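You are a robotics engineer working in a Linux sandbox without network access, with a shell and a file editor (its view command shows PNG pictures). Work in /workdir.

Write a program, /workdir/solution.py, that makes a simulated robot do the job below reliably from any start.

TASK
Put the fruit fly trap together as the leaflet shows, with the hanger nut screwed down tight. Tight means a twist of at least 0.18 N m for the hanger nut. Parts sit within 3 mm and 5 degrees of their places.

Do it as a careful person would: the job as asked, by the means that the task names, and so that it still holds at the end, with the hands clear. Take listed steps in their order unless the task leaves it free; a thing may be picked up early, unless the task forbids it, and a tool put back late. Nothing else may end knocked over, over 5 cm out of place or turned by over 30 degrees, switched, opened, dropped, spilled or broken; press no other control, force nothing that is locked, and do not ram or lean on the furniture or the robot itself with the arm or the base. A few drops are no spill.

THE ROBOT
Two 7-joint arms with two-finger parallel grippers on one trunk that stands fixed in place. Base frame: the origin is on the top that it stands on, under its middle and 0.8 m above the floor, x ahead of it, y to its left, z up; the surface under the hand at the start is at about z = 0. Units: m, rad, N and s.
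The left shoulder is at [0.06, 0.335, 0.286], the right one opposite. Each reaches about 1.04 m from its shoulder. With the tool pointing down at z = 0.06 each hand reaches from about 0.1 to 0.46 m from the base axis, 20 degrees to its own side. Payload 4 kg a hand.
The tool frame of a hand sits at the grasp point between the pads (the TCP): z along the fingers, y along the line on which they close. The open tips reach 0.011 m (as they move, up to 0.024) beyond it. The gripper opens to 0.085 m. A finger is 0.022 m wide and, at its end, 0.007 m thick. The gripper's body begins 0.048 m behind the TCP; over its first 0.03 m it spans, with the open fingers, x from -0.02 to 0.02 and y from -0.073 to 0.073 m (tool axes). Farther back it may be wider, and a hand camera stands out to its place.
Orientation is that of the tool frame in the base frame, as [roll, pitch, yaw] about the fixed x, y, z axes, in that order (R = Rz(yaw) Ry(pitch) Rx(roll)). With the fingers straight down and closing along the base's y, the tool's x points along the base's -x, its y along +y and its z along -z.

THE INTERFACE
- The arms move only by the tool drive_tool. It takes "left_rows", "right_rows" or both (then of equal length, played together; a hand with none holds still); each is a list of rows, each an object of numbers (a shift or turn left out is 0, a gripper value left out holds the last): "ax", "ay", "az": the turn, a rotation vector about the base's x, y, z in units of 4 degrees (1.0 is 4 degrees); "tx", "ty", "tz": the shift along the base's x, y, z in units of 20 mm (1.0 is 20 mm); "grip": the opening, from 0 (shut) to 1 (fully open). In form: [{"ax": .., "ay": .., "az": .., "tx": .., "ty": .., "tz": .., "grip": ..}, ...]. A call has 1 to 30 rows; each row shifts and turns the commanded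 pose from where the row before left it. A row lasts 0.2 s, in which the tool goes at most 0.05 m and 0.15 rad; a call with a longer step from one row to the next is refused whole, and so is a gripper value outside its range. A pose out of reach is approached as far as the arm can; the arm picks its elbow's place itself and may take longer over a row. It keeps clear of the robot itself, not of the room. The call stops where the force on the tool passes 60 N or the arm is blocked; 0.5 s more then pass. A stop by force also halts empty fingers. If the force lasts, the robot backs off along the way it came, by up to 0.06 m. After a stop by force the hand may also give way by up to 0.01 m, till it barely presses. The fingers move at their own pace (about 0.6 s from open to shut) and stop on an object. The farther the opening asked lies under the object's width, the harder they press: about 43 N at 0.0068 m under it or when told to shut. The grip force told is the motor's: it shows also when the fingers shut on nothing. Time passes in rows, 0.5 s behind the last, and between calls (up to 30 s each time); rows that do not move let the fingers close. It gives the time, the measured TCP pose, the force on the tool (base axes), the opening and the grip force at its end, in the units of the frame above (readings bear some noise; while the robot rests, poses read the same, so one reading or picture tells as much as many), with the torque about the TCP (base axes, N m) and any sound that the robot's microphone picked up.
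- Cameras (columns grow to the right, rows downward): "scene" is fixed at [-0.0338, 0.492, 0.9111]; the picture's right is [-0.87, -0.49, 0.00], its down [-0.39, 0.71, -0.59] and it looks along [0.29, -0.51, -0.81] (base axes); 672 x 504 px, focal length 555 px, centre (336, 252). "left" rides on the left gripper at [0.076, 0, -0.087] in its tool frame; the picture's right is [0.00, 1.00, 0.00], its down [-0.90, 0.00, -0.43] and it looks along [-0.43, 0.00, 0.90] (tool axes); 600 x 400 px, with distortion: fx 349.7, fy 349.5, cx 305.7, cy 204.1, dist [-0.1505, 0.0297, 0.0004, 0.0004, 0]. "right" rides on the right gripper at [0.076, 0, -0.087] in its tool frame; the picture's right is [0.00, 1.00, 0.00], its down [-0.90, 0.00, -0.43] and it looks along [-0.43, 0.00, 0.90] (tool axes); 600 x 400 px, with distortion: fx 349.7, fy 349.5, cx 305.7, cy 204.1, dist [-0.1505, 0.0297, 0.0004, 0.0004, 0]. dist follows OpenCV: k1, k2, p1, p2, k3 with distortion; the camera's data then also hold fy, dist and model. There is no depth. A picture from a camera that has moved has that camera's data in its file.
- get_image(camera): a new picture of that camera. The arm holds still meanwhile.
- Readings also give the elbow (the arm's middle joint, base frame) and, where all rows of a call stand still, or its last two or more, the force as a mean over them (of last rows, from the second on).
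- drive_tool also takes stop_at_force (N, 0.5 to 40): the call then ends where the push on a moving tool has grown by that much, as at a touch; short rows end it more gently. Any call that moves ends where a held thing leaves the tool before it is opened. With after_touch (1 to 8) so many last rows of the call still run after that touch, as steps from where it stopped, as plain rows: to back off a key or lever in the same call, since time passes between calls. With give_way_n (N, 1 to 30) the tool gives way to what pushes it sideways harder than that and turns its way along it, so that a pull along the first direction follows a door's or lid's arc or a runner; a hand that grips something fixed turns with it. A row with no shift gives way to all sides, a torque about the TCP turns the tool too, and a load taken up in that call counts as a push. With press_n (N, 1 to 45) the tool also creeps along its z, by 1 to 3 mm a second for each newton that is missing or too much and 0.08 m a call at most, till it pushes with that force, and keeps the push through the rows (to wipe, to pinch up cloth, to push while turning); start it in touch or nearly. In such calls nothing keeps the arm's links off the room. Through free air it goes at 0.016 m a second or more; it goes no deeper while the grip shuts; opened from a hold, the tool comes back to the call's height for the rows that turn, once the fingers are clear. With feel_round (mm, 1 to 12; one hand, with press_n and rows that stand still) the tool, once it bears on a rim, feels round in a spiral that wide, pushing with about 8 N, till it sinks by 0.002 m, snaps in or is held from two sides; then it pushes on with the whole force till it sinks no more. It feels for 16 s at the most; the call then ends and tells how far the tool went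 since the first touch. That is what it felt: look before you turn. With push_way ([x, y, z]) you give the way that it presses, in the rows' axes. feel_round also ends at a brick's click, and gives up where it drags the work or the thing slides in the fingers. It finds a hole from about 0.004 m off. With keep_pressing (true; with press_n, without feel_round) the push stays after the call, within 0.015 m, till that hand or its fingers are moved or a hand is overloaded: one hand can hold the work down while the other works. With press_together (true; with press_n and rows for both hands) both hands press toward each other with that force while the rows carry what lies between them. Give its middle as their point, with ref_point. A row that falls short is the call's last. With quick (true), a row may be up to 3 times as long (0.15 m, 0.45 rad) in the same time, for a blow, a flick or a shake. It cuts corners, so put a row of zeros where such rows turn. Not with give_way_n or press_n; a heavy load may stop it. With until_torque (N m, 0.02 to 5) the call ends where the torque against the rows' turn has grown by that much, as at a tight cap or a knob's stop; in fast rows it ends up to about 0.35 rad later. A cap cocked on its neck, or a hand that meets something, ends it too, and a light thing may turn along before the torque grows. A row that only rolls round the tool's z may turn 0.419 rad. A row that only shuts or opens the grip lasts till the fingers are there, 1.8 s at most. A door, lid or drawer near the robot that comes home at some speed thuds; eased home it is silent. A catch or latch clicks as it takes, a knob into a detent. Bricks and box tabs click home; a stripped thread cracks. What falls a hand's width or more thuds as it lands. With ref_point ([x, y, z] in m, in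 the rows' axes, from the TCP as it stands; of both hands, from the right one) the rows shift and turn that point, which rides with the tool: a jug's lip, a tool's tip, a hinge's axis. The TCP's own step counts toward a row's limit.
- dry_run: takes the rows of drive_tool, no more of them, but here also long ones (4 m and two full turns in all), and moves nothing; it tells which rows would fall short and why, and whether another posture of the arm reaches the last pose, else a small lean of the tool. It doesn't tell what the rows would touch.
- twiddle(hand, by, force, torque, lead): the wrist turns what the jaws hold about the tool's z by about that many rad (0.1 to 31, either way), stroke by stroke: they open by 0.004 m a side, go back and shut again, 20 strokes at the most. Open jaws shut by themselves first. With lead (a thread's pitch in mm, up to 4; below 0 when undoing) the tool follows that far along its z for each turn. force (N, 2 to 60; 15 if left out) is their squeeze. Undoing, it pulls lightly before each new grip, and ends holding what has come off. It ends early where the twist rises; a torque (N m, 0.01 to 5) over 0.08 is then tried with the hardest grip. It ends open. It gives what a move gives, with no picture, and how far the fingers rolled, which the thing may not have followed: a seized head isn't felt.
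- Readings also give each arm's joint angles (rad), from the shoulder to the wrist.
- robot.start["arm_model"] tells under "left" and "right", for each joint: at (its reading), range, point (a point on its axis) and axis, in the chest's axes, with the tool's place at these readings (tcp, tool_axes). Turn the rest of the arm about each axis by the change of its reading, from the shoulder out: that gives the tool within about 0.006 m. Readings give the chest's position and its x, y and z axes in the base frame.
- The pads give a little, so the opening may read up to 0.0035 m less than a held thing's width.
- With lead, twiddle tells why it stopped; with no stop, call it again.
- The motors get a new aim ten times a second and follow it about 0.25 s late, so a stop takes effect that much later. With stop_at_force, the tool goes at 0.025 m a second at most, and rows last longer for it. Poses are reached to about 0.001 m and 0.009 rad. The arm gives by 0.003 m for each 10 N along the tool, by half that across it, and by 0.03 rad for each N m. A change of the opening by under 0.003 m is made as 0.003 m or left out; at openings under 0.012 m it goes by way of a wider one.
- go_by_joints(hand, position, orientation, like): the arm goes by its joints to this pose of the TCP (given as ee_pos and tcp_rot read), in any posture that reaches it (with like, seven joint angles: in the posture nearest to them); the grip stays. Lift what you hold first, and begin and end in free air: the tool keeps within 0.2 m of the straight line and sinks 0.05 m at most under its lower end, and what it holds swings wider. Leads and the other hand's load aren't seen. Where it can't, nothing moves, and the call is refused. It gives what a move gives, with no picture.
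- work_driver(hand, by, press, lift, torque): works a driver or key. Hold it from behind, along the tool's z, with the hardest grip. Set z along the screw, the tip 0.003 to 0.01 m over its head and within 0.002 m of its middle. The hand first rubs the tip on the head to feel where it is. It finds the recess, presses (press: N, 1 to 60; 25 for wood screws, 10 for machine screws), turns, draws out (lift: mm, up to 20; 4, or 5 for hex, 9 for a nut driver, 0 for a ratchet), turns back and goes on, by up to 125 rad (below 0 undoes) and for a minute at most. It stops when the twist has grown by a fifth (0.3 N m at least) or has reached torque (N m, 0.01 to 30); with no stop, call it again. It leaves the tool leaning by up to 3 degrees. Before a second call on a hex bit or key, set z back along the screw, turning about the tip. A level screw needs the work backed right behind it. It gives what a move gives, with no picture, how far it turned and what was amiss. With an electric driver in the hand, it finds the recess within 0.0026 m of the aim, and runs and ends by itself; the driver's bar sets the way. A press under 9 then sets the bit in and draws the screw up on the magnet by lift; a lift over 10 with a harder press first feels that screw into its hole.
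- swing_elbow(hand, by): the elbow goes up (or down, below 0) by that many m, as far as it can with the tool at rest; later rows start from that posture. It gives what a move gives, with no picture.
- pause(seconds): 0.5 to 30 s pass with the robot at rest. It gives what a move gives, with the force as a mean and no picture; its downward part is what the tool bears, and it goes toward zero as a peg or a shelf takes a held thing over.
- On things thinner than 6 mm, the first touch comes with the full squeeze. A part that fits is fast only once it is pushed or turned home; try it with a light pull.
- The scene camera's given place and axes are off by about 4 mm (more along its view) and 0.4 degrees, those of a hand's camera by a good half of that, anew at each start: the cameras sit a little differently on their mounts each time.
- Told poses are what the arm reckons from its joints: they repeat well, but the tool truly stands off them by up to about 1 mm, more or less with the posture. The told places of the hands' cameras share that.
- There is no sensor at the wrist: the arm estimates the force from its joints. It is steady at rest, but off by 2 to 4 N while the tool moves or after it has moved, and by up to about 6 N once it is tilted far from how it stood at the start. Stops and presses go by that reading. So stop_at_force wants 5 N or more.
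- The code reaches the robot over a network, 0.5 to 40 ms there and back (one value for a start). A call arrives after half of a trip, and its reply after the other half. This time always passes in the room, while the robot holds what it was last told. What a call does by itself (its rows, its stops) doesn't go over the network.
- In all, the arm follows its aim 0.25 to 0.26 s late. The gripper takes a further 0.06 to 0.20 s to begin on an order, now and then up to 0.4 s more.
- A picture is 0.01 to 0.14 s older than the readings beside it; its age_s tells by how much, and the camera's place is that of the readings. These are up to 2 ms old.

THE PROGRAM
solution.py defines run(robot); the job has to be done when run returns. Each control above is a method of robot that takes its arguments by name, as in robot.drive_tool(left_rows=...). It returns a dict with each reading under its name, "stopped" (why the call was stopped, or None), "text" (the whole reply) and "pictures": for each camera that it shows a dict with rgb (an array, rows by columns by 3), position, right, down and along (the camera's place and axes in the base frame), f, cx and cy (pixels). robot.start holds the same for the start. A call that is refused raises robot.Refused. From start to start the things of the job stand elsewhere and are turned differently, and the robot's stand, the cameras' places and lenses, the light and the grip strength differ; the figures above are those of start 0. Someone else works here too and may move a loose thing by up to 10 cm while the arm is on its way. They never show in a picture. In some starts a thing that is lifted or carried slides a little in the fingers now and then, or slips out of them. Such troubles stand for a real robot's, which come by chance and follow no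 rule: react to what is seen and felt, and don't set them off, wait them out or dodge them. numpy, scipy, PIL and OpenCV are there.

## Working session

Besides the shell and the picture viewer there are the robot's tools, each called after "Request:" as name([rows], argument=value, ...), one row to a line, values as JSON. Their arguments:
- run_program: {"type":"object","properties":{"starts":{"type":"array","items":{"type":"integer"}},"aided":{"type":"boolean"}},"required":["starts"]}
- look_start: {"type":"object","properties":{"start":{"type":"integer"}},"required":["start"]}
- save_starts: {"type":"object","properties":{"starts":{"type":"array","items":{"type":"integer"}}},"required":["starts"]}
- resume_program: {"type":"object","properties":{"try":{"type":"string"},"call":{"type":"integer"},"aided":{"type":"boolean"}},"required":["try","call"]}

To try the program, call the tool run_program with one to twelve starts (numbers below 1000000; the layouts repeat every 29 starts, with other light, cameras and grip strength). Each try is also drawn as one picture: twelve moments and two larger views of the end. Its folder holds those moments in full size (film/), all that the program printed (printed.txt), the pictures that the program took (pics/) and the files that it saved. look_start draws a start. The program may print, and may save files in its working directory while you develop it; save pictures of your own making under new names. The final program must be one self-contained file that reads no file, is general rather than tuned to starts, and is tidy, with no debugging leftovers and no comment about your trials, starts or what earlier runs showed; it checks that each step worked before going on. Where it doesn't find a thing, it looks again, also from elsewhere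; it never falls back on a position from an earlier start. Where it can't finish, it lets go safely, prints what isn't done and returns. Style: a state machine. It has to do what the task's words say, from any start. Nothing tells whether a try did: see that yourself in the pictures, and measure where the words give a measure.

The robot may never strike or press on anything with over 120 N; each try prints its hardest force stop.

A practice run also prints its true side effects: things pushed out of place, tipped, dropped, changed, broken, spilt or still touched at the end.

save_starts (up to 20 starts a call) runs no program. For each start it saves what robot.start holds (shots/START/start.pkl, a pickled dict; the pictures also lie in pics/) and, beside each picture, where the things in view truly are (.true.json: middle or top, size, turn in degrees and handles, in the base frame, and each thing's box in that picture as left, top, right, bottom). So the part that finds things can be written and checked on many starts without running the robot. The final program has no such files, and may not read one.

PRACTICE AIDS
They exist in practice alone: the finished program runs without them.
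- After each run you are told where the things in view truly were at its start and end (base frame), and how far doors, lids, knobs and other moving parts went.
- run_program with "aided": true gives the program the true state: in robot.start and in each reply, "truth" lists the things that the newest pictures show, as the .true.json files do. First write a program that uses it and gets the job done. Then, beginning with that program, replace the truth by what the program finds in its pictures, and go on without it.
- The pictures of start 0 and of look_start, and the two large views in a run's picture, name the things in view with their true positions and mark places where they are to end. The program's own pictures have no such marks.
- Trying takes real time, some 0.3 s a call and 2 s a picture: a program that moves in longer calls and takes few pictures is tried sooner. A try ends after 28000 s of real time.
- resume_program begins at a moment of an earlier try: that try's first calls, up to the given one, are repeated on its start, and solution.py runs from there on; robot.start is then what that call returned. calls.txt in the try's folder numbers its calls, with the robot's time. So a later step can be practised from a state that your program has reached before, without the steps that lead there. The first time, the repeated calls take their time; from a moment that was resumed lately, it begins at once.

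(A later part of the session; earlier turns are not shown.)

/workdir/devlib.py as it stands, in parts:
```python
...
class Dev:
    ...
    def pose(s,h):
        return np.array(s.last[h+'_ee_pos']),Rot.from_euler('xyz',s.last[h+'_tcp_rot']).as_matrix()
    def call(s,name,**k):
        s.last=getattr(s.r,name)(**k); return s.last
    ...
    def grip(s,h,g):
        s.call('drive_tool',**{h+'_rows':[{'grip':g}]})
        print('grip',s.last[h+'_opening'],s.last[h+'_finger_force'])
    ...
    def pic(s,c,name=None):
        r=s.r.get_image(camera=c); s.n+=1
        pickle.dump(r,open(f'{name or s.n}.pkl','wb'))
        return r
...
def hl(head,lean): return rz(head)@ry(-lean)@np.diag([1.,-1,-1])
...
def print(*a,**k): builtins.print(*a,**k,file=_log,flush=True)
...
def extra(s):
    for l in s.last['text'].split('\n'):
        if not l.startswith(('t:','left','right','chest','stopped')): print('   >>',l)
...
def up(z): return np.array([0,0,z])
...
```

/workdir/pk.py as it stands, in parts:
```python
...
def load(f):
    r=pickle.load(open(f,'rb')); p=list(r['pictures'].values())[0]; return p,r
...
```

View /workdir/v/a.png

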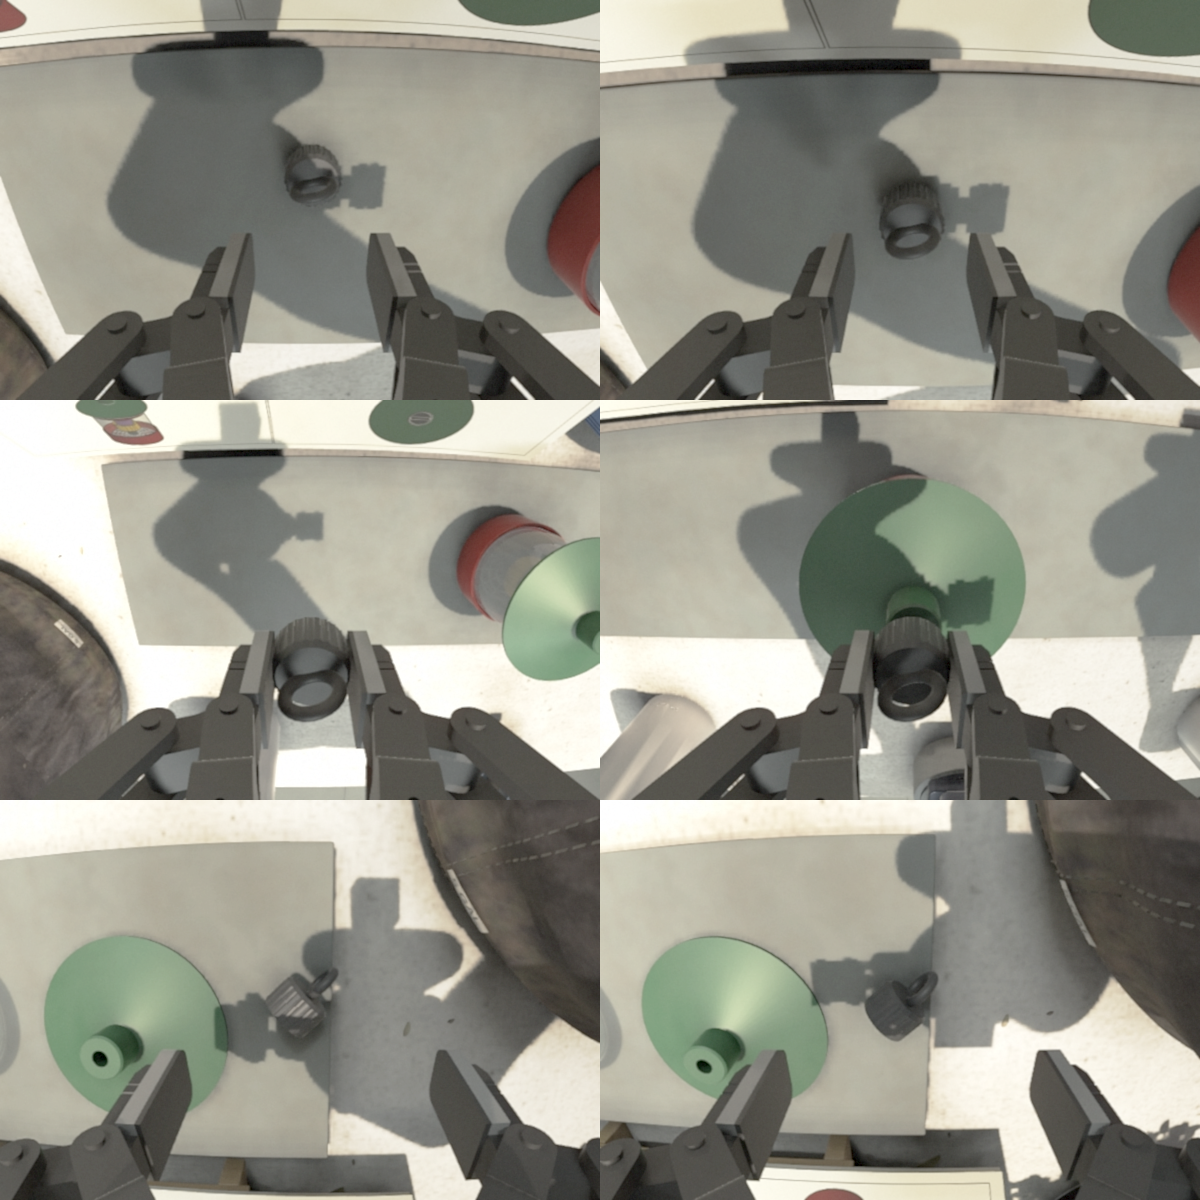

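```bash
cd /workdir; cat > solution.py <<'E'
import sys; sys.path.insert(0,'/workdir')
from devlib import *
def run(robot):
    d=Dev(robot); h='left'
    d.call('pause',seconds=0.5)
    def st(tag):
        T={t['name']:t for t in robot.get_image(camera='left')['truth']}
        n,b=T.get('hanger nut'),T.get('trap base'); r=d.last
        p,R=d.pose(h); hd=np.degrees(np.arctan2(R[1,0],R[0,0]))
        print(tag,'p',r[h+'_ee_pos'],'hd %.1f'%hd,'F',r[h+'_contact_force'],'T',r[h+'_torque'],'open',r[h+'_opening'],'| nut',n and (n['centre'],n['yaw'],n['tilt']),'base',b and (b['centre'],b['yaw'],b['tilt']),r['stopped'])
        extra(d)
        return n
    n=st('s')
    c=np.array(n['centre']); c[2]=0.215
    p,R=d.pose(h); hd=np.degrees(np.arctan2(R[1,0],R[0,0])); print(hd)
    d.mv(h,c,hl(hd,0)); d.mv(h,c,hl(53,0)); d.mv(h,c,hl(145,0));  d.gj(h,c,hl(145,0)); print(d.last['text'])
    for a in (135,125,115,105,95,85,75,65,53): d.mv(h,c,hl(a,0)); st('air')
    d.grip(h,0.2); d.pic(h,'eye0')
    d.mv(h,c-up(0.02),step=0.001,stop_at_force=5); st('touch'); d.pic(h,'eye1')
    d.grip(h,0); st('grip'); d.pic(h,'eye2')
    for P in (30,45):
      for i in range(9):
        d.call('drive_tool',left_rows=[{'az':-1.5}]*2+[{}]*2,press_n=P)
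        st('P%d turn%d'%(P,i))
        if d.last['stopped']: break
    print(d.last['text']); d.pic(h,'eye3')
E
```

```text
(no output)
```

Request:
resume_program(try="018_start14", call=199, aided=true)

```text
start 14: the program ran to its end; ended at 536 s after 69 calls; force stops 0; side effects: trap nut is still touched; picture: runs/020_start14/film.png
truly, at the start (base frame, m): strainer disc middle [0.285, -0.195, 0.027], turned -90.0 degrees; lure holder middle [0.33, -0.288, 0.025], turned -90.0 degrees; lure ring middle [0.158, -0.268, 0.015], turned -90.0 degrees; trap sleeve middle [0.285, 0.183, 0.049], turned -90.0 degrees; entry plate middle [0.278, -0.082, 0.031], turned -73.0 degrees; rain shield middle [0.295, 0.318, 0.033], turned -90.0 degrees; hanger nut middle [0.267, 0.423, 0.029], turned 133.0 degrees; pouch top middle [0.519, -0.057, 0.127]; trap leaflet middle [0.483, 0.274, 0.167], turned -91.0 degrees; mycorrhizae pouch middle [0.459, -0.022, 0.054], turned -121.0 degrees; sack top middle [0.704, -0.195, 0.332]; worm castings sack middle [0.643, -0.171, 0.106], turned -125.0 degrees; measuring spoon middle [0.51, 0.106, 0.004], turned -25.0 degrees; trap leaflet stand middle [0.478, 0.275, 0.017], turned -90.0 degrees; trap base middle [0.285, 0.055, 0.094], turned -90.0 degrees; trap work board middle [0.285, 0.055, 0.008], turned -90.0 degrees
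truly, at the end (base frame, m): strainer disc middle [0.295, 0.055, 0.043], turned -28.0 degrees; lure holder middle [0.295, 0.055, 0.065], turned 2.0 degrees; lure ring middle [0.295, 0.055, 0.074], turned -122.0 degrees; trap sleeve middle [0.294, 0.055, 0.079], turned -144.0 degrees; entry plate middle [0.294, 0.055, 0.123], turned -55.0 degrees; rain shield middle [0.295, 0.055, 0.143], turned 175.0 degrees; hanger nut middle [0.295, 0.055, 0.179], turned 29.0 degrees; trap base middle [0.295, 0.055, 0.093], turned -88.0 degrees; trap work board middle [0.285, 0.055, 0.008], turned -90.0 degrees; mycorrhizae pouch middle [0.459, -0.022, 0.054], turned -121.0 degrees; pouch top middle [0.519, -0.057, 0.127]; trap leaflet middle [0.483, 0.274, 0.167], turned -91.0 degrees; potting scoop middle [0.335, -0.42, 0.021], turned -28.0 degrees; trap leaflet stand middle [0.478, 0.275, 0.017], turned -90.0 degrees; sack top middle [0.704, -0.195, 0.332]; worm castings sack middle [0.643, -0.171, 0.106], turned -125.0 degrees
```

```bash
cd /workdir; cat runs/020_start14/log.txt | grep -v '^right\|^chest'
```

```text
s p [0.2924, 0.0586, 0.194] hd -51.1 F [-0.6, 1.1, 0.4] T [-0.11, -0.29, 0.12] open 0.0417 | nut ([0.291, 0.059, 0.18], -127.0, 0) base ([0.291, 0.059, 0.094], 33.0, 0) None
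-51.10783532566943
go left dt 2.0 err [-0.2 -0.4  0.2] 0.04 got [-1.344, -0.702, -1.555, 1.899, -0.726, 1.332, -2.529] None
t: 497.5
left_ee_pos: [0.2908, 0.0586, 0.2152]
left_tcp_rot: [3.141, 0.0, 2.531]
left_contact_force: [0.5, 2.6, -0.2]
left_torque: [-0.43, 0.08, -0.03]
left_opening: 0.0417
left_finger_force: 0.1
left_joint angles: [-1.344, -0.702, -1.555, 1.899, -0.726, 1.332, -2.529]
left_elbow: [-0.014, 0.0632, 0.603]
air p [0.291, 0.0587, 0.215] hd 135.0 F [-0.5, 1.3, -0.9] T [-0.1, -0.13, -0.09] open 0.0417 | nut ([0.291, 0.059, 0.18], -127.0, 0) base ([0.291, 0.059, 0.094], 33.0, 0) None
air p [0.2913, 0.0587, 0.215] hd 125.2 F [-0.3, 0.8, 0.1] T [0.01, -0.22, 0.0] open 0.0417 | nut ([0.291, 0.059, 0.18], -127.0, 0) base ([0.291, 0.059, 0.094], 33.0, 0) None
air p [0.291, 0.0594, 0.2145] hd 114.9 F [0.0, 1.3, -0.6] T [-0.11, -0.16, 0.11] open 0.0417 | nut ([0.291, 0.059, 0.18], -127.0, 0) base ([0.291, 0.059, 0.094], 33.0, 0) None
air p [0.2911, 0.0594, 0.2149] hd 104.9 F [-0.8, 1.4, -0.6] T [-0.08, -0.27, 0.05] open 0.0417 | nut ([0.291, 0.059, 0.18], -127.0, 0) base ([0.291, 0.059, 0.094], 33.0, 0) None
air p [0.2913, 0.0591, 0.2149] hd 95.1 F [-0.7, -0.1, -1.1] T [-0.03, -0.13, 0.01] open 0.0417 | nut ([0.291, 0.059, 0.18], -127.0, 0) base ([0.291, 0.059, 0.094], 33.0, 0) None
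air p [0.2907, 0.0587, 0.2148] hd 84.7 F [0.0, -0.2, -1.3] T [-0.09, -0.03, 0.15] open 0.0417 | nut ([0.291, 0.059, 0.18], -127.0, 0) base ([0.291, 0.059, 0.094], 33.0, 0) None
air p [0.2912, 0.059, 0.215] hd 74.9 F [-1.5, 2.1, -1.4] T [-0.18, -0.38, 0.03] open 0.0417 | nut ([0.291, 0.059, 0.18], -127.0, 0) base ([0.291, 0.059, 0.094], 33.0, 0) None
air p [0.2916, 0.0588, 0.2156] hd 65.1 F [-0.9, 1.3, -0.1] T [-0.06, -0.32, 0.03] open 0.0417 | nut ([0.291, 0.059, 0.18], -127.0, 0) base ([0.291, 0.059, 0.094], 33.0, 0) None
air p [0.2907, 0.0592, 0.2148] hd 53.1 F [-1.5, 1.3, 0.5] T [-0.23, -0.28, -0.03] open 0.0417 | nut ([0.291, 0.059, 0.18], -127.0, 0) base ([0.291, 0.059, 0.094], 33.0, 0) None
grip 0.0172 0.1
STOP stopped in row 16 (left hand): the force on the tool changed by as much as was asked; the 
left at [0.2917 0.0589 0.2031] err mm [ 0.7 -0.1  8.1] deg 0.26 F [-1.7, 1.5, 0.7] open 0.0172 [-1.487, -0.447, -1.977, 1.922, -0.463, 1.084, -1.227]
touch p [0.2917, 0.0589, 0.2031] hd 53.1 F [-1.7, 1.5, 0.7] T [-0.24, -0.37, 0.11] open 0.0172 | nut ([0.291, 0.059, 0.18], -127.0, 0) base ([0.291, 0.059, 0.094], 33.0, 0) stopped in row 16 (left hand): the force on the tool changed by as much as was asked; the commanded pose now lies on the row's line, as far along as the tool got
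grip 0.0048 34.6
grip p [0.2916, 0.0588, 0.2036] hd 53.1 F [-1.8, 1.6, 1.9] T [-0.35, -0.31, 0.08] open 0.0048 | nut ([0.291, 0.059, 0.18], -127.0, 0) base ([0.291, 0.059, 0.094], 33.0, 0) None
P30 turn0 p [0.292, 0.0587, 0.2035] hd 41.2 F [-5.4, 4.8, 29.3] T [0.04, -0.29, 0.2] open 0.0048 | nut ([0.291, 0.059, 0.18], -138.0, 0) base ([0.291, 0.059, 0.093], 33.0, 0) None
P30 turn1 p [0.2923, 0.0587, 0.2036] hd 29.5 F [-6.1, 5.8, 29.5] T [0.11, -0.23, 0.44] open 0.0053 | nut ([0.292, 0.059, 0.18], -150.0, 0) base ([0.292, 0.059, 0.093], 32.0, 0) None
P30 turn2 p [0.2927, 0.0588, 0.2035] hd 17.9 F [-5.5, 6.3, 32.0] T [0.02, -0.2, 0.32] open 0.0053 | nut ([0.292, 0.059, 0.18], -161.0, 0) base ([0.292, 0.059, 0.093], 31.0, 0) None
P30 turn3 p [0.2931, 0.059, 0.203] hd 6.3 F [-3.2, 4.9, 31.1] T [0.06, -0.07, 0.49] open 0.006 | nut ([0.293, 0.059, 0.18], -170.0, 0) base ([0.293, 0.059, 0.093], 30.0, 0) None
P30 turn4 p [0.2939, 0.059, 0.2032] hd -5.5 F [-1.5, 5.0, 30.8] T [0.21, 0.04, 0.7] open 0.006 | nut ([0.293, 0.059, 0.18], 178.0, 0) base ([0.293, 0.059, 0.093], 29.0, 0) None
P30 turn5 p [0.2945, 0.0567, 0.2028] hd -17.4 F [-2.2, 1.5, 29.6] T [-0.15, -0.06, 0.67] open 0.006 | nut ([0.294, 0.057, 0.18], 166.0, 0) base ([0.294, 0.057, 0.093], 20.0, 0) None
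P30 turn6 p [0.2943, 0.0565, 0.2028] hd -29.6 F [-3.2, 1.7, 31.2] T [0.11, 0.17, 0.68] open 0.0065 | nut ([0.294, 0.056, 0.18], 154.0, 0) base ([0.294, 0.056, 0.093], 14.0, 0) None
P30 turn7 p [0.2949, 0.0567, 0.203] hd -41.4 F [-1.0, 1.3, 31.8] T [0.14, 0.03, 0.74] open 0.0065 | nut ([0.295, 0.056, 0.18], 143.0, 0) base ([0.295, 0.056, 0.093], 3.0, 0) None
P30 turn8 p [0.2931, 0.0566, 0.2028] hd -53.6 F [-2.7, 0.1, 29.8] T [0.05, 0.09, 0.55] open 0.0065 | nut ([0.293, 0.056, 0.18], 130.0, 0) base ([0.293, 0.056, 0.093], -9.0, 0) None
P45 turn0 p [0.2967, 0.0567, 0.2029] hd -65.0 F [-0.4, 3.2, 44.3] T [0.19, 0.04, 0.95] open 0.0065 | nut ([0.296, 0.056, 0.179], 120.0, 0) base ([0.296, 0.056, 0.093], -18.0, 0) None
P45 turn1 p [0.2967, 0.0566, 0.2028] hd -76.7 F [0.4, 3.2, 43.1] T [0.28, -0.02, 1.02] open 0.0068 | nut ([0.296, 0.056, 0.179], 109.0, 0) base ([0.296, 0.056, 0.093], -19.0, 0) None
P45 turn2 p [0.296, 0.0564, 0.2029] hd -88.7 F [-2.6, 2.8, 45.8] T [0.3, -0.06, 1.1] open 0.0077 | nut ([0.296, 0.056, 0.179], 98.0, 0) base ([0.296, 0.056, 0.093], -25.0, 0) None
P45 turn3 p [0.2961, 0.0565, 0.2029] hd -100.8 F [-1.2, 3.5, 43.7] T [0.16, 0.08, 1.17] open 0.008 | nut ([0.296, 0.056, 0.179], 88.0, 0) base ([0.296, 0.056, 0.093], -31.0, 0) None
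P45 turn4 p [0.2963, 0.0559, 0.2029] hd -112.6 F [-2.0, 4.7, 44.7] T [-0.2, -0.02, 1.28] open 0.0083 | nut ([0.296, 0.055, 0.179], 77.0, 0) base ([0.296, 0.055, 0.093], -42.0, 0) None
P45 turn5 p [0.2957, 0.0548, 0.2029] hd -124.7 F [-3.2, 3.2, 46.9] T [-0.33, 0.02, 0.97] open 0.0083 | nut ([0.295, 0.054, 0.179], 65.0, 0) base ([0.295, 0.054, 0.093], -54.0, 0) None
P45 turn6 p [0.2953, 0.0544, 0.2029] hd -136.9 F [-2.2, 2.4, 45.2] T [-0.2, 0.05, 1.14] open 0.0083 | nut ([0.295, 0.054, 0.179], 53.0, 0) base ([0.295, 0.054, 0.093], -65.0, 0) None
P45 turn7 p [0.2947, 0.0554, 0.2028] hd -148.7 F [-2.4, 3.1, 45.3] T [-0.18, 0.24, 1.16] open 0.0083 | nut ([0.294, 0.055, 0.179], 41.0, 0) base ([0.294, 0.055, 0.093], -77.0, 0) None
P45 turn8 p [0.2953, 0.0553, 0.2027] hd -160.7 F [-0.4, 1.4, 43.8] T [0.0, 0.52, 1.14] open 0.0088 | nut ([0.295, 0.055, 0.179], 29.0, 0) base ([0.295, 0.055, 0.093], -88.0, 0) None
t: 535.7
left_ee_pos: [0.2953, 0.0553, 0.2027]
left_tcp_rot: [-3.126, -0.003, -2.805]
left_contact_force: [-0.4, 1.4, 43.8]
left_mean force: [-0.65, 1.47, 44.51]
left_torque: [0.0, 0.52, 1.14]
left_opening: 0.0088
left_finger_force: 36.3
left_joint angles: [-1.962, -0.272, -2.655, 1.934, -0.166, 0.96, 2.192]
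left_elbow: [0.0882, 0.2161, 0.69]
left joints allow a turn about the tool's z of: [0.873, -6.283]
```

```bash
cd /workdir
python3 - <<'E'
import pickle,cv2,numpy as np
def im(f):
    r=pickle.load(open(f,'rb')); p=list(r['pictures'].values())[0]; return p['rgb'][:,:,::-1]
g=lambda a:(255*(a/255.)**0.7).astype(np.uint8)
fs=['runs/005_start14/%s.pkl'%n for n in 'base_a rod_a disc_a disc_b holder_a holder_b plate_a plate_b sleeve_a sleeve_b shield_b ring_a'.split()]
ims=[im(f) for f in fs]
cv2.imwrite('v/a.png',np.vstack([np.hstack([g(i) for i in ims[k:k+3]]) for k in (0,3,6,9)]))
E
```

```text
(no output)
```

View /workdir/v/a.png

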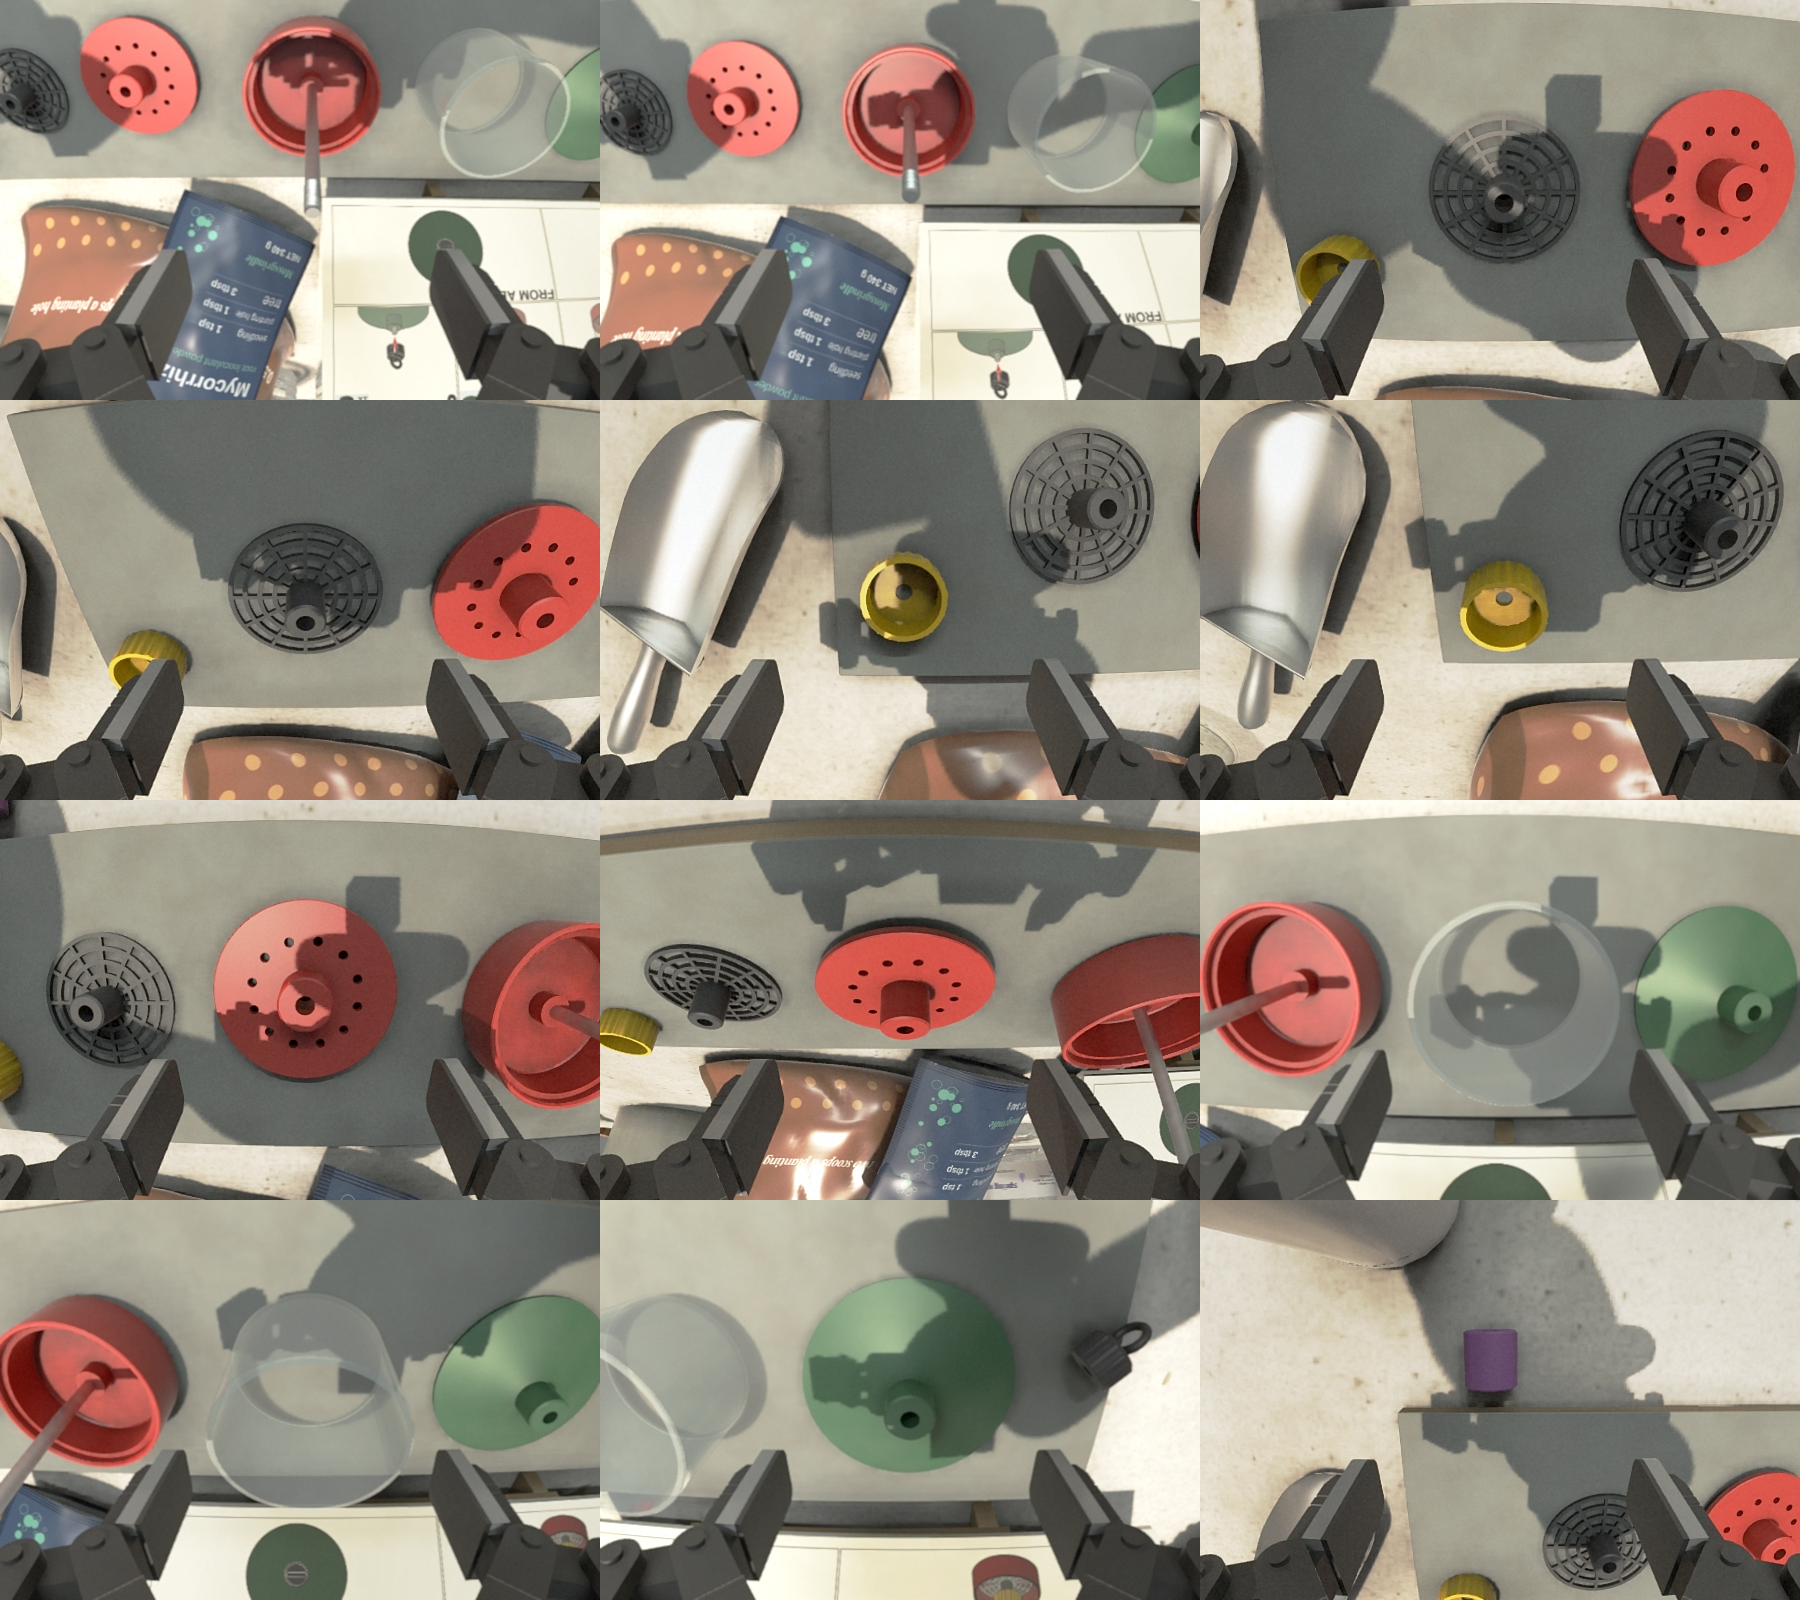

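```bash
cd /workdir; python3 - <<'E'
import json,glob,pickle,numpy as np
for s in (7,14):
    seen={}
    for f in glob.glob(f'shots/{s}/pics/*.true.json'):
        d=json.load(open(f)); d=d if isinstance(d,list) else d.get('things',d)
        for t in d: seen[t['name']]=t
    for n in ('lure holder','lure ring','hanger nut','trap base'):
        print(s,seen.get(n))
st=pickle.load(open('shots/14/start.pkl','rb'))
print(st['arm_model']['left']); print(st['arm_model']['right']['at'],st['arm_model']['right']['axis'])
print({k:v for k,v in st['pictures']['left'].items() if k!='rgb'})
E
```

```text
7 {'name': 'lure holder', 'centre': [0.181, -0.306, 0.021], 'size': [0.042, 0.042, 0.02], 'yaw': -95.0, 'tilt': 38, 'foot_top_z': [-0.001, 0.043]}
7 {'name': 'lure ring', 'centre': [0.243, -0.288, 0.031], 'size': [0.03, 0.03, 0.032], 'yaw': -90.0, 'tilt': 0, 'foot_top_z': [0.015, 0.047]}
7 None
7 {'name': 'trap base', 'centre': [0.285, 0.055, 0.094], 'size': [0.098, 0.098, 0.157], 'yaw': -90.0, 'tilt': 0, 'foot_top_z': [0.015, 0.172], 'box': [151, -25, 263, 21]}
14 {'name': 'lure holder', 'centre': [0.33, -0.288, 0.025], 'size': [0.042, 0.042, 0.02], 'yaw': -90.0, 'tilt': 0, 'foot_top_z': [0.015, 0.035]}
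14 {'name': 'lure ring', 'centre': [0.158, -0.268, 0.015], 'size': [0.03, 0.03, 0.032], 'yaw': -90.0, 'tilt': 90, 'foot_top_z': [-0.004, 0.033]}
14 {'name': 'hanger nut', 'centre': [0.267, 0.423, 0.029], 'size': [0.028, 0.028, 0.037], 'yaw': 133.0, 'tilt': 90, 'foot_top_z': [0.015, 0.043]}
14 {'name': 'trap base', 'centre': [0.285, 0.055, 0.094], 'size': [0.098, 0.098, 0.157], 'yaw': -90.0, 'tilt': 0, 'foot_top_z': [0.015, 0.172], 'box': [183, -25, 282, 7]}
{'at': [0.06213, 0.38048, -0.6257, 1.48021, 0.22445, 1.35263, 2.43805], 'range': [[-3.05433, 3.05433], [-2.19911, 2.19911], [-3.05433, 3.05433], [0.03491, 2.53073], [-3.05433, 3.05433], [-2.04204, 2.04204], [-3.05433, 3.05433]], 'point': [[0.06, 0.33, -0.1283], [0.0603, 0.3354, 0.0], [0.1387, 0.3369, 0.1954], [0.2129, 0.3271, 0.3921], [0.3645, 0.1907, 0.3485], [0.4433, 0.1237, 0.3257], [0.4433, 0.1235, 0.1582]], 'axis': [[0.0, 0.0, -1.0], [0.062, 0.9981, 0.0], [0.3706, -0.023, 0.9285], [0.5931, 0.7752, -0.2175], [0.7454, -0.6308, -0.2157], [0.6459, 0.7634, -0.0002], [0.0004, -0.0006, -1.0]], 'slides': [False, False, False, False, False, False, False], 'tcp': [0.4433, 0.1234, 0.0162], 'tool_axes': [[-1.0, -0.0013, -0.0004], [-0.0013, 1.0, -0.0006], [0.0004, -0.0006, -1.0]]}
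[-0.17767, 0.3468, -0.80599, 1.61862, 0.25691, 1.28631, 2.46842] [[0.0, 0.0, 1.0], [0.1768, 0.9842, 0.0], [-0.3345, 0.0601, -0.9405], [-0.5454, 0.8015, 0.2452], [-0.7516, -0.5972, 0.28], [-0.6218, 0.7832, 0.0013], [0.0002, -0.0014, 1.0]]
{'position': array([0.3668, 0.1228, 0.3884]), 'right': array([-0.0022,  1.    , -0.0023]), 'down': array([0.9024, 0.0029, 0.4309]), 'along': array([ 0.4309, -0.0011, -0.9024]), 'f': 349.7, 'cx': 305.7, 'cy': 204.1, 'fy': 349.5, 'dist': array([-0.1505,  0.0297,  0.0004,  0.0004,  0.    ]), 'model': 'radial', 'age_s': 0.053}
```

```bash
mkdir -p /workdir/src; cd /workdir; cat > src/a_geometry.py <<'E'
"""Assembles the fruit fly trap: threads its parts onto the base's rod and screws the nut tight.

The parts are turned bodies, so each is found and measured by fitting the outline of its profile
to the edges in the hand cameras' pictures. Grips and arm postures are chosen by reach and
clearance. A state machine takes one part after the other and checks every step.
"""
import math
from collections import namedtuple

import cv2
import numpy as np
from scipy.spatial import cKDTree
from scipy.spatial.transform import Rotation

MM = 0.001
UP = np.array([0.0, 0.0, 1.0])


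# ---------------------------------------------------------------- geometry

class Pose(namedtuple("Pose", "p R")):
    """A frame, or an array of frames: origin p and axes as the columns of R."""

    def __matmul__(self, other):
        return Pose(self.p + (self.R @ other.p[..., None])[..., 0], self.R @ other.R)

    def inverse(self):
        back = np.swapaxes(self.R, -1, -2)
        return Pose(-(back @ self.p[..., None])[..., 0], back)

    def place(self, points):
        return points @ np.swapaxes(self.R, -1, -2) + self.p[..., None, :]

    def at(self, height):
        return self.p + height * self.R[..., 2]

    def shifted(self, by):
        return Pose(self.p + by, self.R)

    def pick(self, index):
        return Pose(self.p[index], self.R[index])

    def tilt(self):
        return math.degrees(math.acos(np.clip(self.R[2, 2], -1, 1)))


def stacked(poses):
    return Pose(np.array([pose.p for pose in poses]), np.array([pose.R for pose in poses]))


def unit(v):
    return v / np.maximum(np.linalg.norm(v, axis=-1, keepdims=True), 1e-12)


def turn(vector):
    return Rotation.from_rotvec(vector).as_matrix()


def turn_between(start, end):
    return Rotation.from_matrix(end @ np.swapaxes(start, -1, -2)).as_rotvec()


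def euler(axes, *degrees):
    return Rotation.from_euler(axes, degrees, degrees=True).as_matrix()


def hand_axes(heading, lean):
    """Tool axes with the fingers down, leaning by `lean` degrees toward the camera's side."""
    return euler("ZYX", heading, -lean, 180)


def heading_of(axes):
    return math.degrees(math.atan2(axes[0, 1], -axes[1, 1]))


def wrapped(degrees):
    return (degrees + 180) % 360 - 180


def fingertip(opening):
    """How far the fingertips reach beyond the TCP at this opening."""
    return math.sqrt(0.0572 ** 2 - (0.0371 - (0.085 - max(opening, 0.011)) / 2) ** 2) - 0.0326


E
cat > src/b_shapes.py <<'E'
# ---------------------------------------------------------------- the parts

# How each material differs from the grey surroundings in RGB; None where that cannot be told.
TINTS = {
    "ground": (0, 0, 0), "red": (1, -0.5, -0.5), "green": (-0.2, 0.4, -0.2), "yellow": (0.5, 0.5, -1),
    "purple": (0.15, -0.35, 0.2), "black": (-0.3, -0.3, -0.3), "steel": (0, 0, 0), "clear": None,
}
MATERIALS = list(TINTS)
TINT_TABLE = np.array([TINTS[name] or (np.nan,) * 3 for name in MATERIALS])

Outline = namedtuple("Outline", "points tangents tints")


class Shape:
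    """A turned body, given as (material, polygon of (radius, height) in mm) sections."""

    def __init__(self, *sections, eye=None):
        self.sections, self.eye = sections, eye
        sides = [(*a, *b, MATERIALS.index(material)) for material, polygon in sections
                 for a, b in zip(polygon, polygon[1:] + polygon[:1]) if a[0] or b[0]]
        table = np.array(sides, float)
        self.r0, self.z0, self.r1, self.z1 = table[:, :4].T * MM
        self.material = table[:, 4].astype(int)
        self.solid = self.material != MATERIALS.index("clear")
        self.slope = np.arctan2(self.z1 - self.z0, self.r1 - self.r0)
        self.radius = self.r0.max()
        self.height = (eye[0] + eye[1] + eye[2]) * MM if eye else self.z0.max()
        rings = [(r, z, m, a) for r, z, m in zip(self.r0, self.z0, self.material) if r > 0
                 for a in np.linspace(0, 2 * np.pi, int(np.clip(1500 * r, 14, 56)), endpoint=False)]
        r, z, self.ring_material, angle = np.array(rings).T
        self.ring_points = np.column_stack([r * np.cos(angle), r * np.sin(angle), z])
        self.ring_tangents = np.column_stack([-np.sin(angle), np.cos(angle), 0 * z])

    def raised(self, height):
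        return [(material, [(r, z + height / MM) for r, z in polygon]) for material, polygon in self.sections]

    def _hits(self, eye, rays):
        """For each ray, the distance to the first opaque side and that side's index (-1: none)."""
        rise = self.z1 - self.z0
        flat = np.abs(rise) < 1e-9
        k = (self.r1 - self.r0) / np.where(flat, 1, rise)
        dx, dy, dz = rays.T[:, :, None]
        r_eye = self.r0 + k * (eye[2] - self.z0)
        a = dx * dx + dy * dy - (k * dz) ** 2
        b = eye[0] * dx + eye[1] * dy - r_eye * k * dz
        c = eye[0] ** 2 + eye[1] ** 2 - r_eye ** 2
        with np.errstate(invalid="ignore", divide="ignore"):
            root = np.sqrt(b * b - a * c)
            t = np.where(flat, (self.z0 - eye[2]) / dz, [(-b - root) / a, (-b + root) / a])
            share = np.where(flat, (np.hypot(eye[0] + t * dx, eye[1] + t * dy) - self.r0) / (self.r1 - self.r0),
                             (eye[2] + t * dz - self.z0) / rise)
            t = np.where((t > 0) & (share >= 0) & (share <= 1) & self.solid, t, np.inf).min(0)
        distance = t.min(1)
        return distance, np.where(np.isfinite(distance), t.argmin(1), -1)

    def _flanks(self, eye):
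        """Points on the lines along which the cylinders and cones turn away from the eye."""
        found = [np.empty((0, 7))]
        for r0, z0, r1, z1, material in zip(self.r0, self.z0, self.r1, self.z1, self.material):
            if abs(z1 - z0) < 6 * MM:
                continue
            cosine = (r0 + (r1 - r0) * (eye[2] - z0) / (z1 - z0)) / max(math.hypot(*eye[:2]), 1e-9)
            if abs(cosine) < 0.97:
                count = int(min(abs(z1 - z0) / (3 * MM), 16) * math.hypot(*unit(eye)[:2])) + 2
                share = (np.arange(count)[:, None] + 0.5) / count
                for angle in math.atan2(eye[1], eye[0]) + np.array([-1, 1]) * math.acos(cosine):
                    a, b = (np.array([r * math.cos(angle), r * math.sin(angle), z]) for r, z in ((r0, z0), (r1, z1)))
                    found.append(np.c_[a + share * (b - a), np.tile([*unit(b - a), material], (count, 1))])
        return np.vstack(found)

    def _eye_outline(self, eye):
        """Both edges of the ring that stands on the nut in its x-z plane."""
        height, radius, wire = np.array(self.eye) * MM
        angle = np.radians(np.arange(-30, 211, 12))
        middle = np.column_stack([radius * np.cos(angle), 0 * angle, height + radius * np.sin(angle)])
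        along = np.column_stack([-np.sin(angle), 0 * angle, np.cos(angle)])
        side = unit(np.cross(middle - eye, along))
        points, along = np.vstack([middle - wire * side, middle + wire * side]), np.vstack([along, -along])
        distance, behind = self._hits(eye, unit(points - eye))
        gaps = np.linalg.norm(np.cross(middle[None] - eye, unit(points - eye)[:, None]), axis=2).min(1)
        seen = (distance > np.linalg.norm(points - eye, axis=1)) & (gaps > 0.8 * wire)
        tints = np.where(behind[:, None] < 0, TINTS["black"], 0.0)
        return points[seen], along[seen], tints[seen]

    def outline(self, eye):
        """The edges seen from the eye (in the body's frame), with the change of tint across each."""
        flanks = self._flanks(eye)
        points, tangents = np.vstack([self.ring_points, flanks[:, :3]]), np.vstack([self.ring_tangents, flanks[:, 3:6]])
        clear = np.r_[self.ring_material, flanks[:, 6]] == MATERIALS.index("clear")
        side = 0.2 * MM * unit(np.cross(points - eye, tangents))
        (far_a, a), (far_b, b) = (self._hits(eye, unit(points + s * side - eye)) for s in (-1, 1))
        seen = np.maximum(far_a, far_b) > np.linalg.norm(points - eye, axis=1) - MM
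        material_a, material_b = (np.where(i < 0, 0, self.material[i]) for i in (a, b))
        alike = (material_a == material_b) & ((a < 0) | (np.abs(np.sin(self.slope[a] - self.slope[b])) < 0.2))
        tints = np.where(clear[:, None], 0.0, TINT_TABLE[material_b] - TINT_TABLE[material_a])
        keep = seen & (clear | ~alike)
        parts = [(points[keep], tangents[keep], tints[keep])] + ([self._eye_outline(eye)] if self.eye else [])
        points, tangents, tints = (np.vstack(column) for column in zip(*parts))
        return Outline(points, tangents, unit(tints))


def tube(inner, outer, bottom, top):
    return [(inner, bottom), (outer, bottom), (outer, top), (inner, top)]


BASE = Shape(("red", [(0, 0), (49, 0), (49, 40), (45.5, 40), (45.5, 30), (42, 30), (42, 4), (8, 4), (8, 16), (0, 16)]),
             ("steel", tube(0, 4, 16, 157)))
STRAINER = Shape(("black", tube(4.5, 10.5, 0, 24)), ("black", tube(37, 40, 0, 2.5)),
                 *(("black", tube(r - 1, r + 1, 0, 2.5)) for r in (18, 25, 32)))
HOLDER = Shape(("yellow", [(4.5, 0), (21, 0), (21, 20), (18, 20), (18, 3), (4.5, 3)]))
RING = Shape(("purple", tube(4.5, 15, 0, 32)))
SLEEVE = Shape(("clear", tube(42, 45, 0, 68)))
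PLATE = Shape(("red", [(4.5, 0), (41.5, 0), (41.5, 6), (48, 6), (48, 10), (12.5, 10), (12.5, 32), (4.5, 32)]))
SHIELD = Shape(("green", [(4.5, 14), (55, 0), (58, 0), (58, 2), (12.5, 20), (12.5, 36), (4.5, 36)]))
NUT = Shape(("black", [(0, 0), (14, 0), (14, 16), (11, 18), (0, 18)]), eye=(26, 8.5, 2.3))


E
cat > src/c_vision.py <<'E'
# ---------------------------------------------------------------- seeing

class View:
    """A hand camera's picture with its corrected place, and the fingers that hide a part of it."""

    def __init__(self, picture, hand, opening, mount_error):
        self.picture, self.hand, self.opening = picture, hand, opening
        told = Pose(np.array(picture["position"]), np.column_stack([picture[k] for k in ("right", "down", "along")]))
        self.camera = told @ Pose(mount_error[:3], turn(mount_error[3:]))
        self.focal = np.array([picture["f"], picture.get("fy", picture["f"])])
        self.centre = np.array([picture["cx"], picture["cy"]]) - 0.5
        self.lens = np.array(picture.get("dist", np.zeros(5)), float)
        rgb = picture["rgb"].astype(np.float32)
        cast = np.median((rgb[::4, ::4] + 1) / (rgb[::4, ::4].mean(2, keepdims=True) + 1), axis=(0, 1))
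        self.rgb = rgb / np.clip(cast, 0.9, 1.1)
        self.smooth = cv2.GaussianBlur(self.rgb, (0, 0), 0.7)
        self.size = np.array(rgb.shape[1::-1])

    def project(self, points):
        seen = (points - self.camera.p) @ self.camera.R
        x, y = np.moveaxis(seen[..., :2] / np.maximum(seen[..., 2:], 0.01), -1, 0)
        k1, k2, p1, p2, k3 = self.lens
        r2 = np.minimum(x * x + y * y, 2.0)
        gain = 1 + r2 * (k1 + r2 * (k2 + r2 * k3))
        bent = [x * gain + 2 * p1 * x * y + p2 * (r2 + 2 * x * x), y * gain + p1 * (r2 + 2 * y * y) + 2 * p2 * x * y]
        return np.stack(bent, -1) * self.focal + self.centre

    def on_level(self, pixel, z):
        """The point at height z that this pixel shows."""
        flat = ((np.array(pixel, float) - self.centre) / self.focal).reshape(1, 1, 2)
        ray = self.camera.R @ np.r_[cv2.undistortPoints(flat, np.eye(3), self.lens).ravel(), 1]
        return self.camera.p + ray * (z - self.camera.p[2]) / min(ray[2], -1e-3)

    def shows(self, points):
        """Which points lie in the picture and not behind a finger."""
        pixels = self.project(points)
        seen = ((pixels > 4) & (pixels < self.size - 5)).all(-1)
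        eye, ends = (self.camera.p - self.hand.p) @ self.hand.R, (points - self.hand.p) @ self.hand.R
        half, tip = self.opening / 2, fingertip(self.opening)
        for side in (-1, 1):
            for box in (((-0.0135, half - 0.002, tip - 0.05), (0.0135, half + 0.011, tip + 0.003)),
                        ((-0.016, half + 0.004, tip - 0.05), (0.016, half + 0.02, tip - 0.012)),
                        ((-0.022, half + 0.001, -0.07), (0.022, half + 0.045, tip - 0.032))):
                with np.errstate(divide="ignore", invalid="ignore"):
                    a, b = ((np.array(corner) * (1, side, 1) - eye) / (ends - eye) for corner in box)
                seen &= np.minimum(a, b).max(-1) > np.minimum(np.maximum(a, b).min(-1), 1.05)
        return seen

    def edges_of(self, shape, pose):
        """The shape's visible edge points, their normals in the picture and the tints across them."""
        outline = shape.outline((self.camera.p - pose.p) @ pose.R)
        points = pose.place(outline.points)
        seen = self.shows(points)
        along = unit(self.project(points + 1e-4 * outline.tangents @ pose.R.T) - self.project(points))
        return outline.points[seen], (along[:, ::-1] * (-1, 1))[seen], outline.tints[seen]

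    def contrast(self, pixels, normals, tints, reach):
        """The expected kind of colour step across each edge point, in grey levels."""
        a, b = (sample(self.smooth, pixels + s * reach * normals) for s in (-1, 1))
        step = b - a
        plain = 0.6 * np.linalg.norm(step, axis=-1)
        return np.where(tints.any(-1), np.maximum((step * tints).sum(-1), 0), plain)


def sample(image, pixels):
    grid = pixels.reshape(-1, pixels.shape[-2], 2).astype(np.float32)
    values = cv2.remap(image, grid, None, cv2.INTER_LINEAR, borderMode=cv2.BORDER_REPLICATE)
    return values.reshape(pixels.shape[:-1] + image.shape[2:])


def strength(contrast):
    return contrast ** 2 / (contrast ** 2 + 7.0 ** 2)


def nearest_edges(view, pixels, normals, tints, spread):
    """Along each normal, the distance to the likeliest edge and that edge's strength."""
    offsets = np.arange(-2.5 * spread - 1, 2.5 * spread + 1.01, 0.5)
    line = pixels[:, None] + offsets[:, None] * normals[:, None]
    sideways = (normals[:, ::-1] * (-1, 1))[:, None]
    profile = sum(view.contrast(line + s * sideways, normals[:, None], tints[:, None], 0.9) for s in (-1, 0, 1)) / 3
    before, here, after = profile[:, :-2], profile[:, 1:-1], profile[:, 2:]
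    merit = np.sqrt(here) * ((here >= before) & (here > after)) * np.exp(-0.5 * (offsets[1:-1] / spread) ** 2)
    best = np.arange(len(pixels)), merit.argmax(1)
    fraction = 0.25 * (before - after)[best] / np.minimum((before - 2 * here + after)[best], -1e-6)
    return offsets[1:-1][best[1]] + np.clip(fraction, -0.25, 0.25), strength(here[best]) * (merit[best] > 0)


Fit = namedtuple("Fit", "pose support")


def fit(views, shape, pose, slack, frame=np.eye(3), spreads=(4, 3, 2, 1.5, 1, 1)):
    """Moves the pose till the outline lies on the pictures' edges.

    slack gives how far it may be off: three shifts (m) and three turns (degrees) in `frame`.
    The support is the share of the outline that then has an edge under it.
    """
    scale = np.r_[slack[:3], np.radians(slack[3:])]
    pivot = pose.at(shape.height / 2)

    def moved(change):
        spin = turn(frame @ (change[3:] * scale[3:]))
        return Pose(pivot + frame @ (change[:3] * scale[:3]) + spin @ (pose.p - pivot), spin @ pose.R)

    change, support = np.zeros(6), 0.0
    for spread in spreads:
        now, found = moved(change), []
        nudged = stacked([moved(change + 0.01 * step) for step in np.eye(6)])
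        for view in views:
            points, normals, tints = view.edges_of(shape, now)
            if len(points):
                pixels = view.project(now.place(points))
                slopes = ((view.project(nudged.place(points)) - pixels) * normals).sum(-1).T / 0.01
                found.append(np.column_stack([*nearest_edges(view, pixels, normals, tints, spread), slopes,
                                              np.where(tints.any(1), 1.0, 0.5)]))
        if sum(map(len, found)) < 15:
            return Fit(pose, 0.0)
        found = np.vstack(found)
        offsets, strengths, slopes, worth = found[:, 0], found[:, 1], found[:, 2:8], found[:, 8]
        step = np.zeros(6)
        for _ in range(4):
            agree = strengths * worth / (1 + ((offsets - slopes @ step) / (0.6 * spread)) ** 2) ** 2
            weighted = slopes.T * agree * 300 * len(views) / worth.sum() / spread
            step = np.linalg.solve(weighted @ slopes + np.eye(6), weighted @ offsets - change)
        change += step
        support = float((strengths * worth * np.exp(-0.5 * (offsets - slopes @ step) ** 2)).sum() / worth.sum())
    return Fit(moved(change), support)


E
cat > build.sh <<'E'
cat src/*.py > trap.py
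E
sh build.sh
cat > vt.py <<'E'
import pickle,cv2,numpy as np,json,glob
from trap import *
CAM=Pose(np.array([0.076,0,-0.087]),np.column_stack([[0,1,0],[-0.9026,0,-0.4305],[-0.4305,0,0.9026]]))
def mkview(p,opening=0.085,err=np.zeros(6)):
    cam=Pose(np.array(p['position']),np.column_stack([p[k] for k in ('right','down','along')]))
    return View(p,cam@CAM.inverse(),opening,err)
def pv(f,opening=0.085,err=np.zeros(6)):
    r=pickle.load(open(f,'rb')); p=list(r['pictures'].values())[0]; v=mkview(p,opening,err); v.truth={t['name']:t for t in r.get('truth',[])}; v.cam=list(r['pictures'])[0]; return v
def overlay(v,shape,pose,size=440,gamma=0.7,box=None):
    pts,n,t=v.edges_of(shape,pose); px=v.project(pose.place(pts))
    allp=v.project(pose.place(np.vstack([shape.ring_points,[[0,0,shape.height]]]))) if box is None else box
    lo,hi=allp.min(0),allp.max(0); c=(lo+hi)/2; h=(hi-lo).max()/2+8; s=size/2/h
    M=np.array([[s,0,size/2-s*c[0]],[0,s,size/2-s*c[1]]])
    im=cv2.warpAffine((255*(v.picture['rgb'][:,:,::-1]/255.)**gamma).astype(np.uint8),M,(size,size),flags=cv2.INTER_CUBIC)
    for p,nn,tt in zip(px,n,t):
        q=M@np.r_[p,1]; cv2.circle(im,(int(q[0]*8),int(q[1]*8)),8,(0,255,255) if tt.any() else (255,255,0),-1,cv2.LINE_AA,3)
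    return im
def sheet(ims,cols,out='v/a.png'):
    ims=list(ims); ims+= [0*ims[0]]*(-len(ims)%cols)
    cv2.imwrite(out,np.vstack([np.hstack(ims[i:i+cols]) for i in range(0,len(ims),cols)]))
def label(im,s): cv2.putText(im,s,(3,13),0,0.42,(0,0,0),3); cv2.putText(im,s,(3,13),0,0.42,(255,255,255),1); return im
SH={'trap base':BASE,'strainer disc':STRAINER,'lure holder':HOLDER,'lure ring':RING,'trap sleeve':SLEEVE,'entry plate':PLATE,'rain shield':SHIELD,'hanger nut':NUT}
E
cat > t1.py <<'E'
from vt import *
import time
ims=[]
for f,n,xy in (('base_a','trap base',(.285,.055)),('disc_a','strainer disc',(.285,-.195)),('disc_b','strainer disc',(.285,-.195)),('holder_b','lure holder',(.33,-.288)),('plate_a','entry plate',(.278,-.082)),('plate_b','entry plate',(.278,-.082)),('sleeve_b','trap sleeve',(.285,.183)),('shield_b','rain shield',(.295,.318)),('plate_b','trap base',(.285,.055))):
    v=pv(f'runs/005_start14/{f}.pkl'); t=time.time()
    r=fit([v],SH[n],Pose(np.array([*xy,.015]),np.eye(3)),(.005,.005,.003,.3,.3,.01))
    print(f,v.cam,np.round((r.pose.p-[*xy,.015])*1e3,2),round(r.pose.tilt(),2),round(r.support,2),round(time.time()-t,2))
    ims.append(overlay(v,SH[n],r.pose,500))
sheet(ims,3)
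E
python3 t1.py
```

```text
base_a left [-3.94  1.09  5.25] 0.08 0.46 0.03
disc_a right [ 0.27 -0.74  0.44] 0.01 0.29 0.04
disc_b right [-2.09 -0.61  1.58] 0.11 0.41 0.05
holder_b right [-2.02 -1.2   1.97] 0.06 0.78 0.01
plate_a right [-2.33 -1.36  3.92] 0.21 0.83 0.02
plate_b right [ 3.17 -1.54 -1.31] 0.2 0.53 0.02
sleeve_b left [-2.9   0.64  0.22] 0.13 0.27 0.03
shield_b left [-3.62  1.3  -0.54] 0.12 0.48 0.02
plate_b right [-1.89  0.68  1.22] 0.29 0.6 0.02
```

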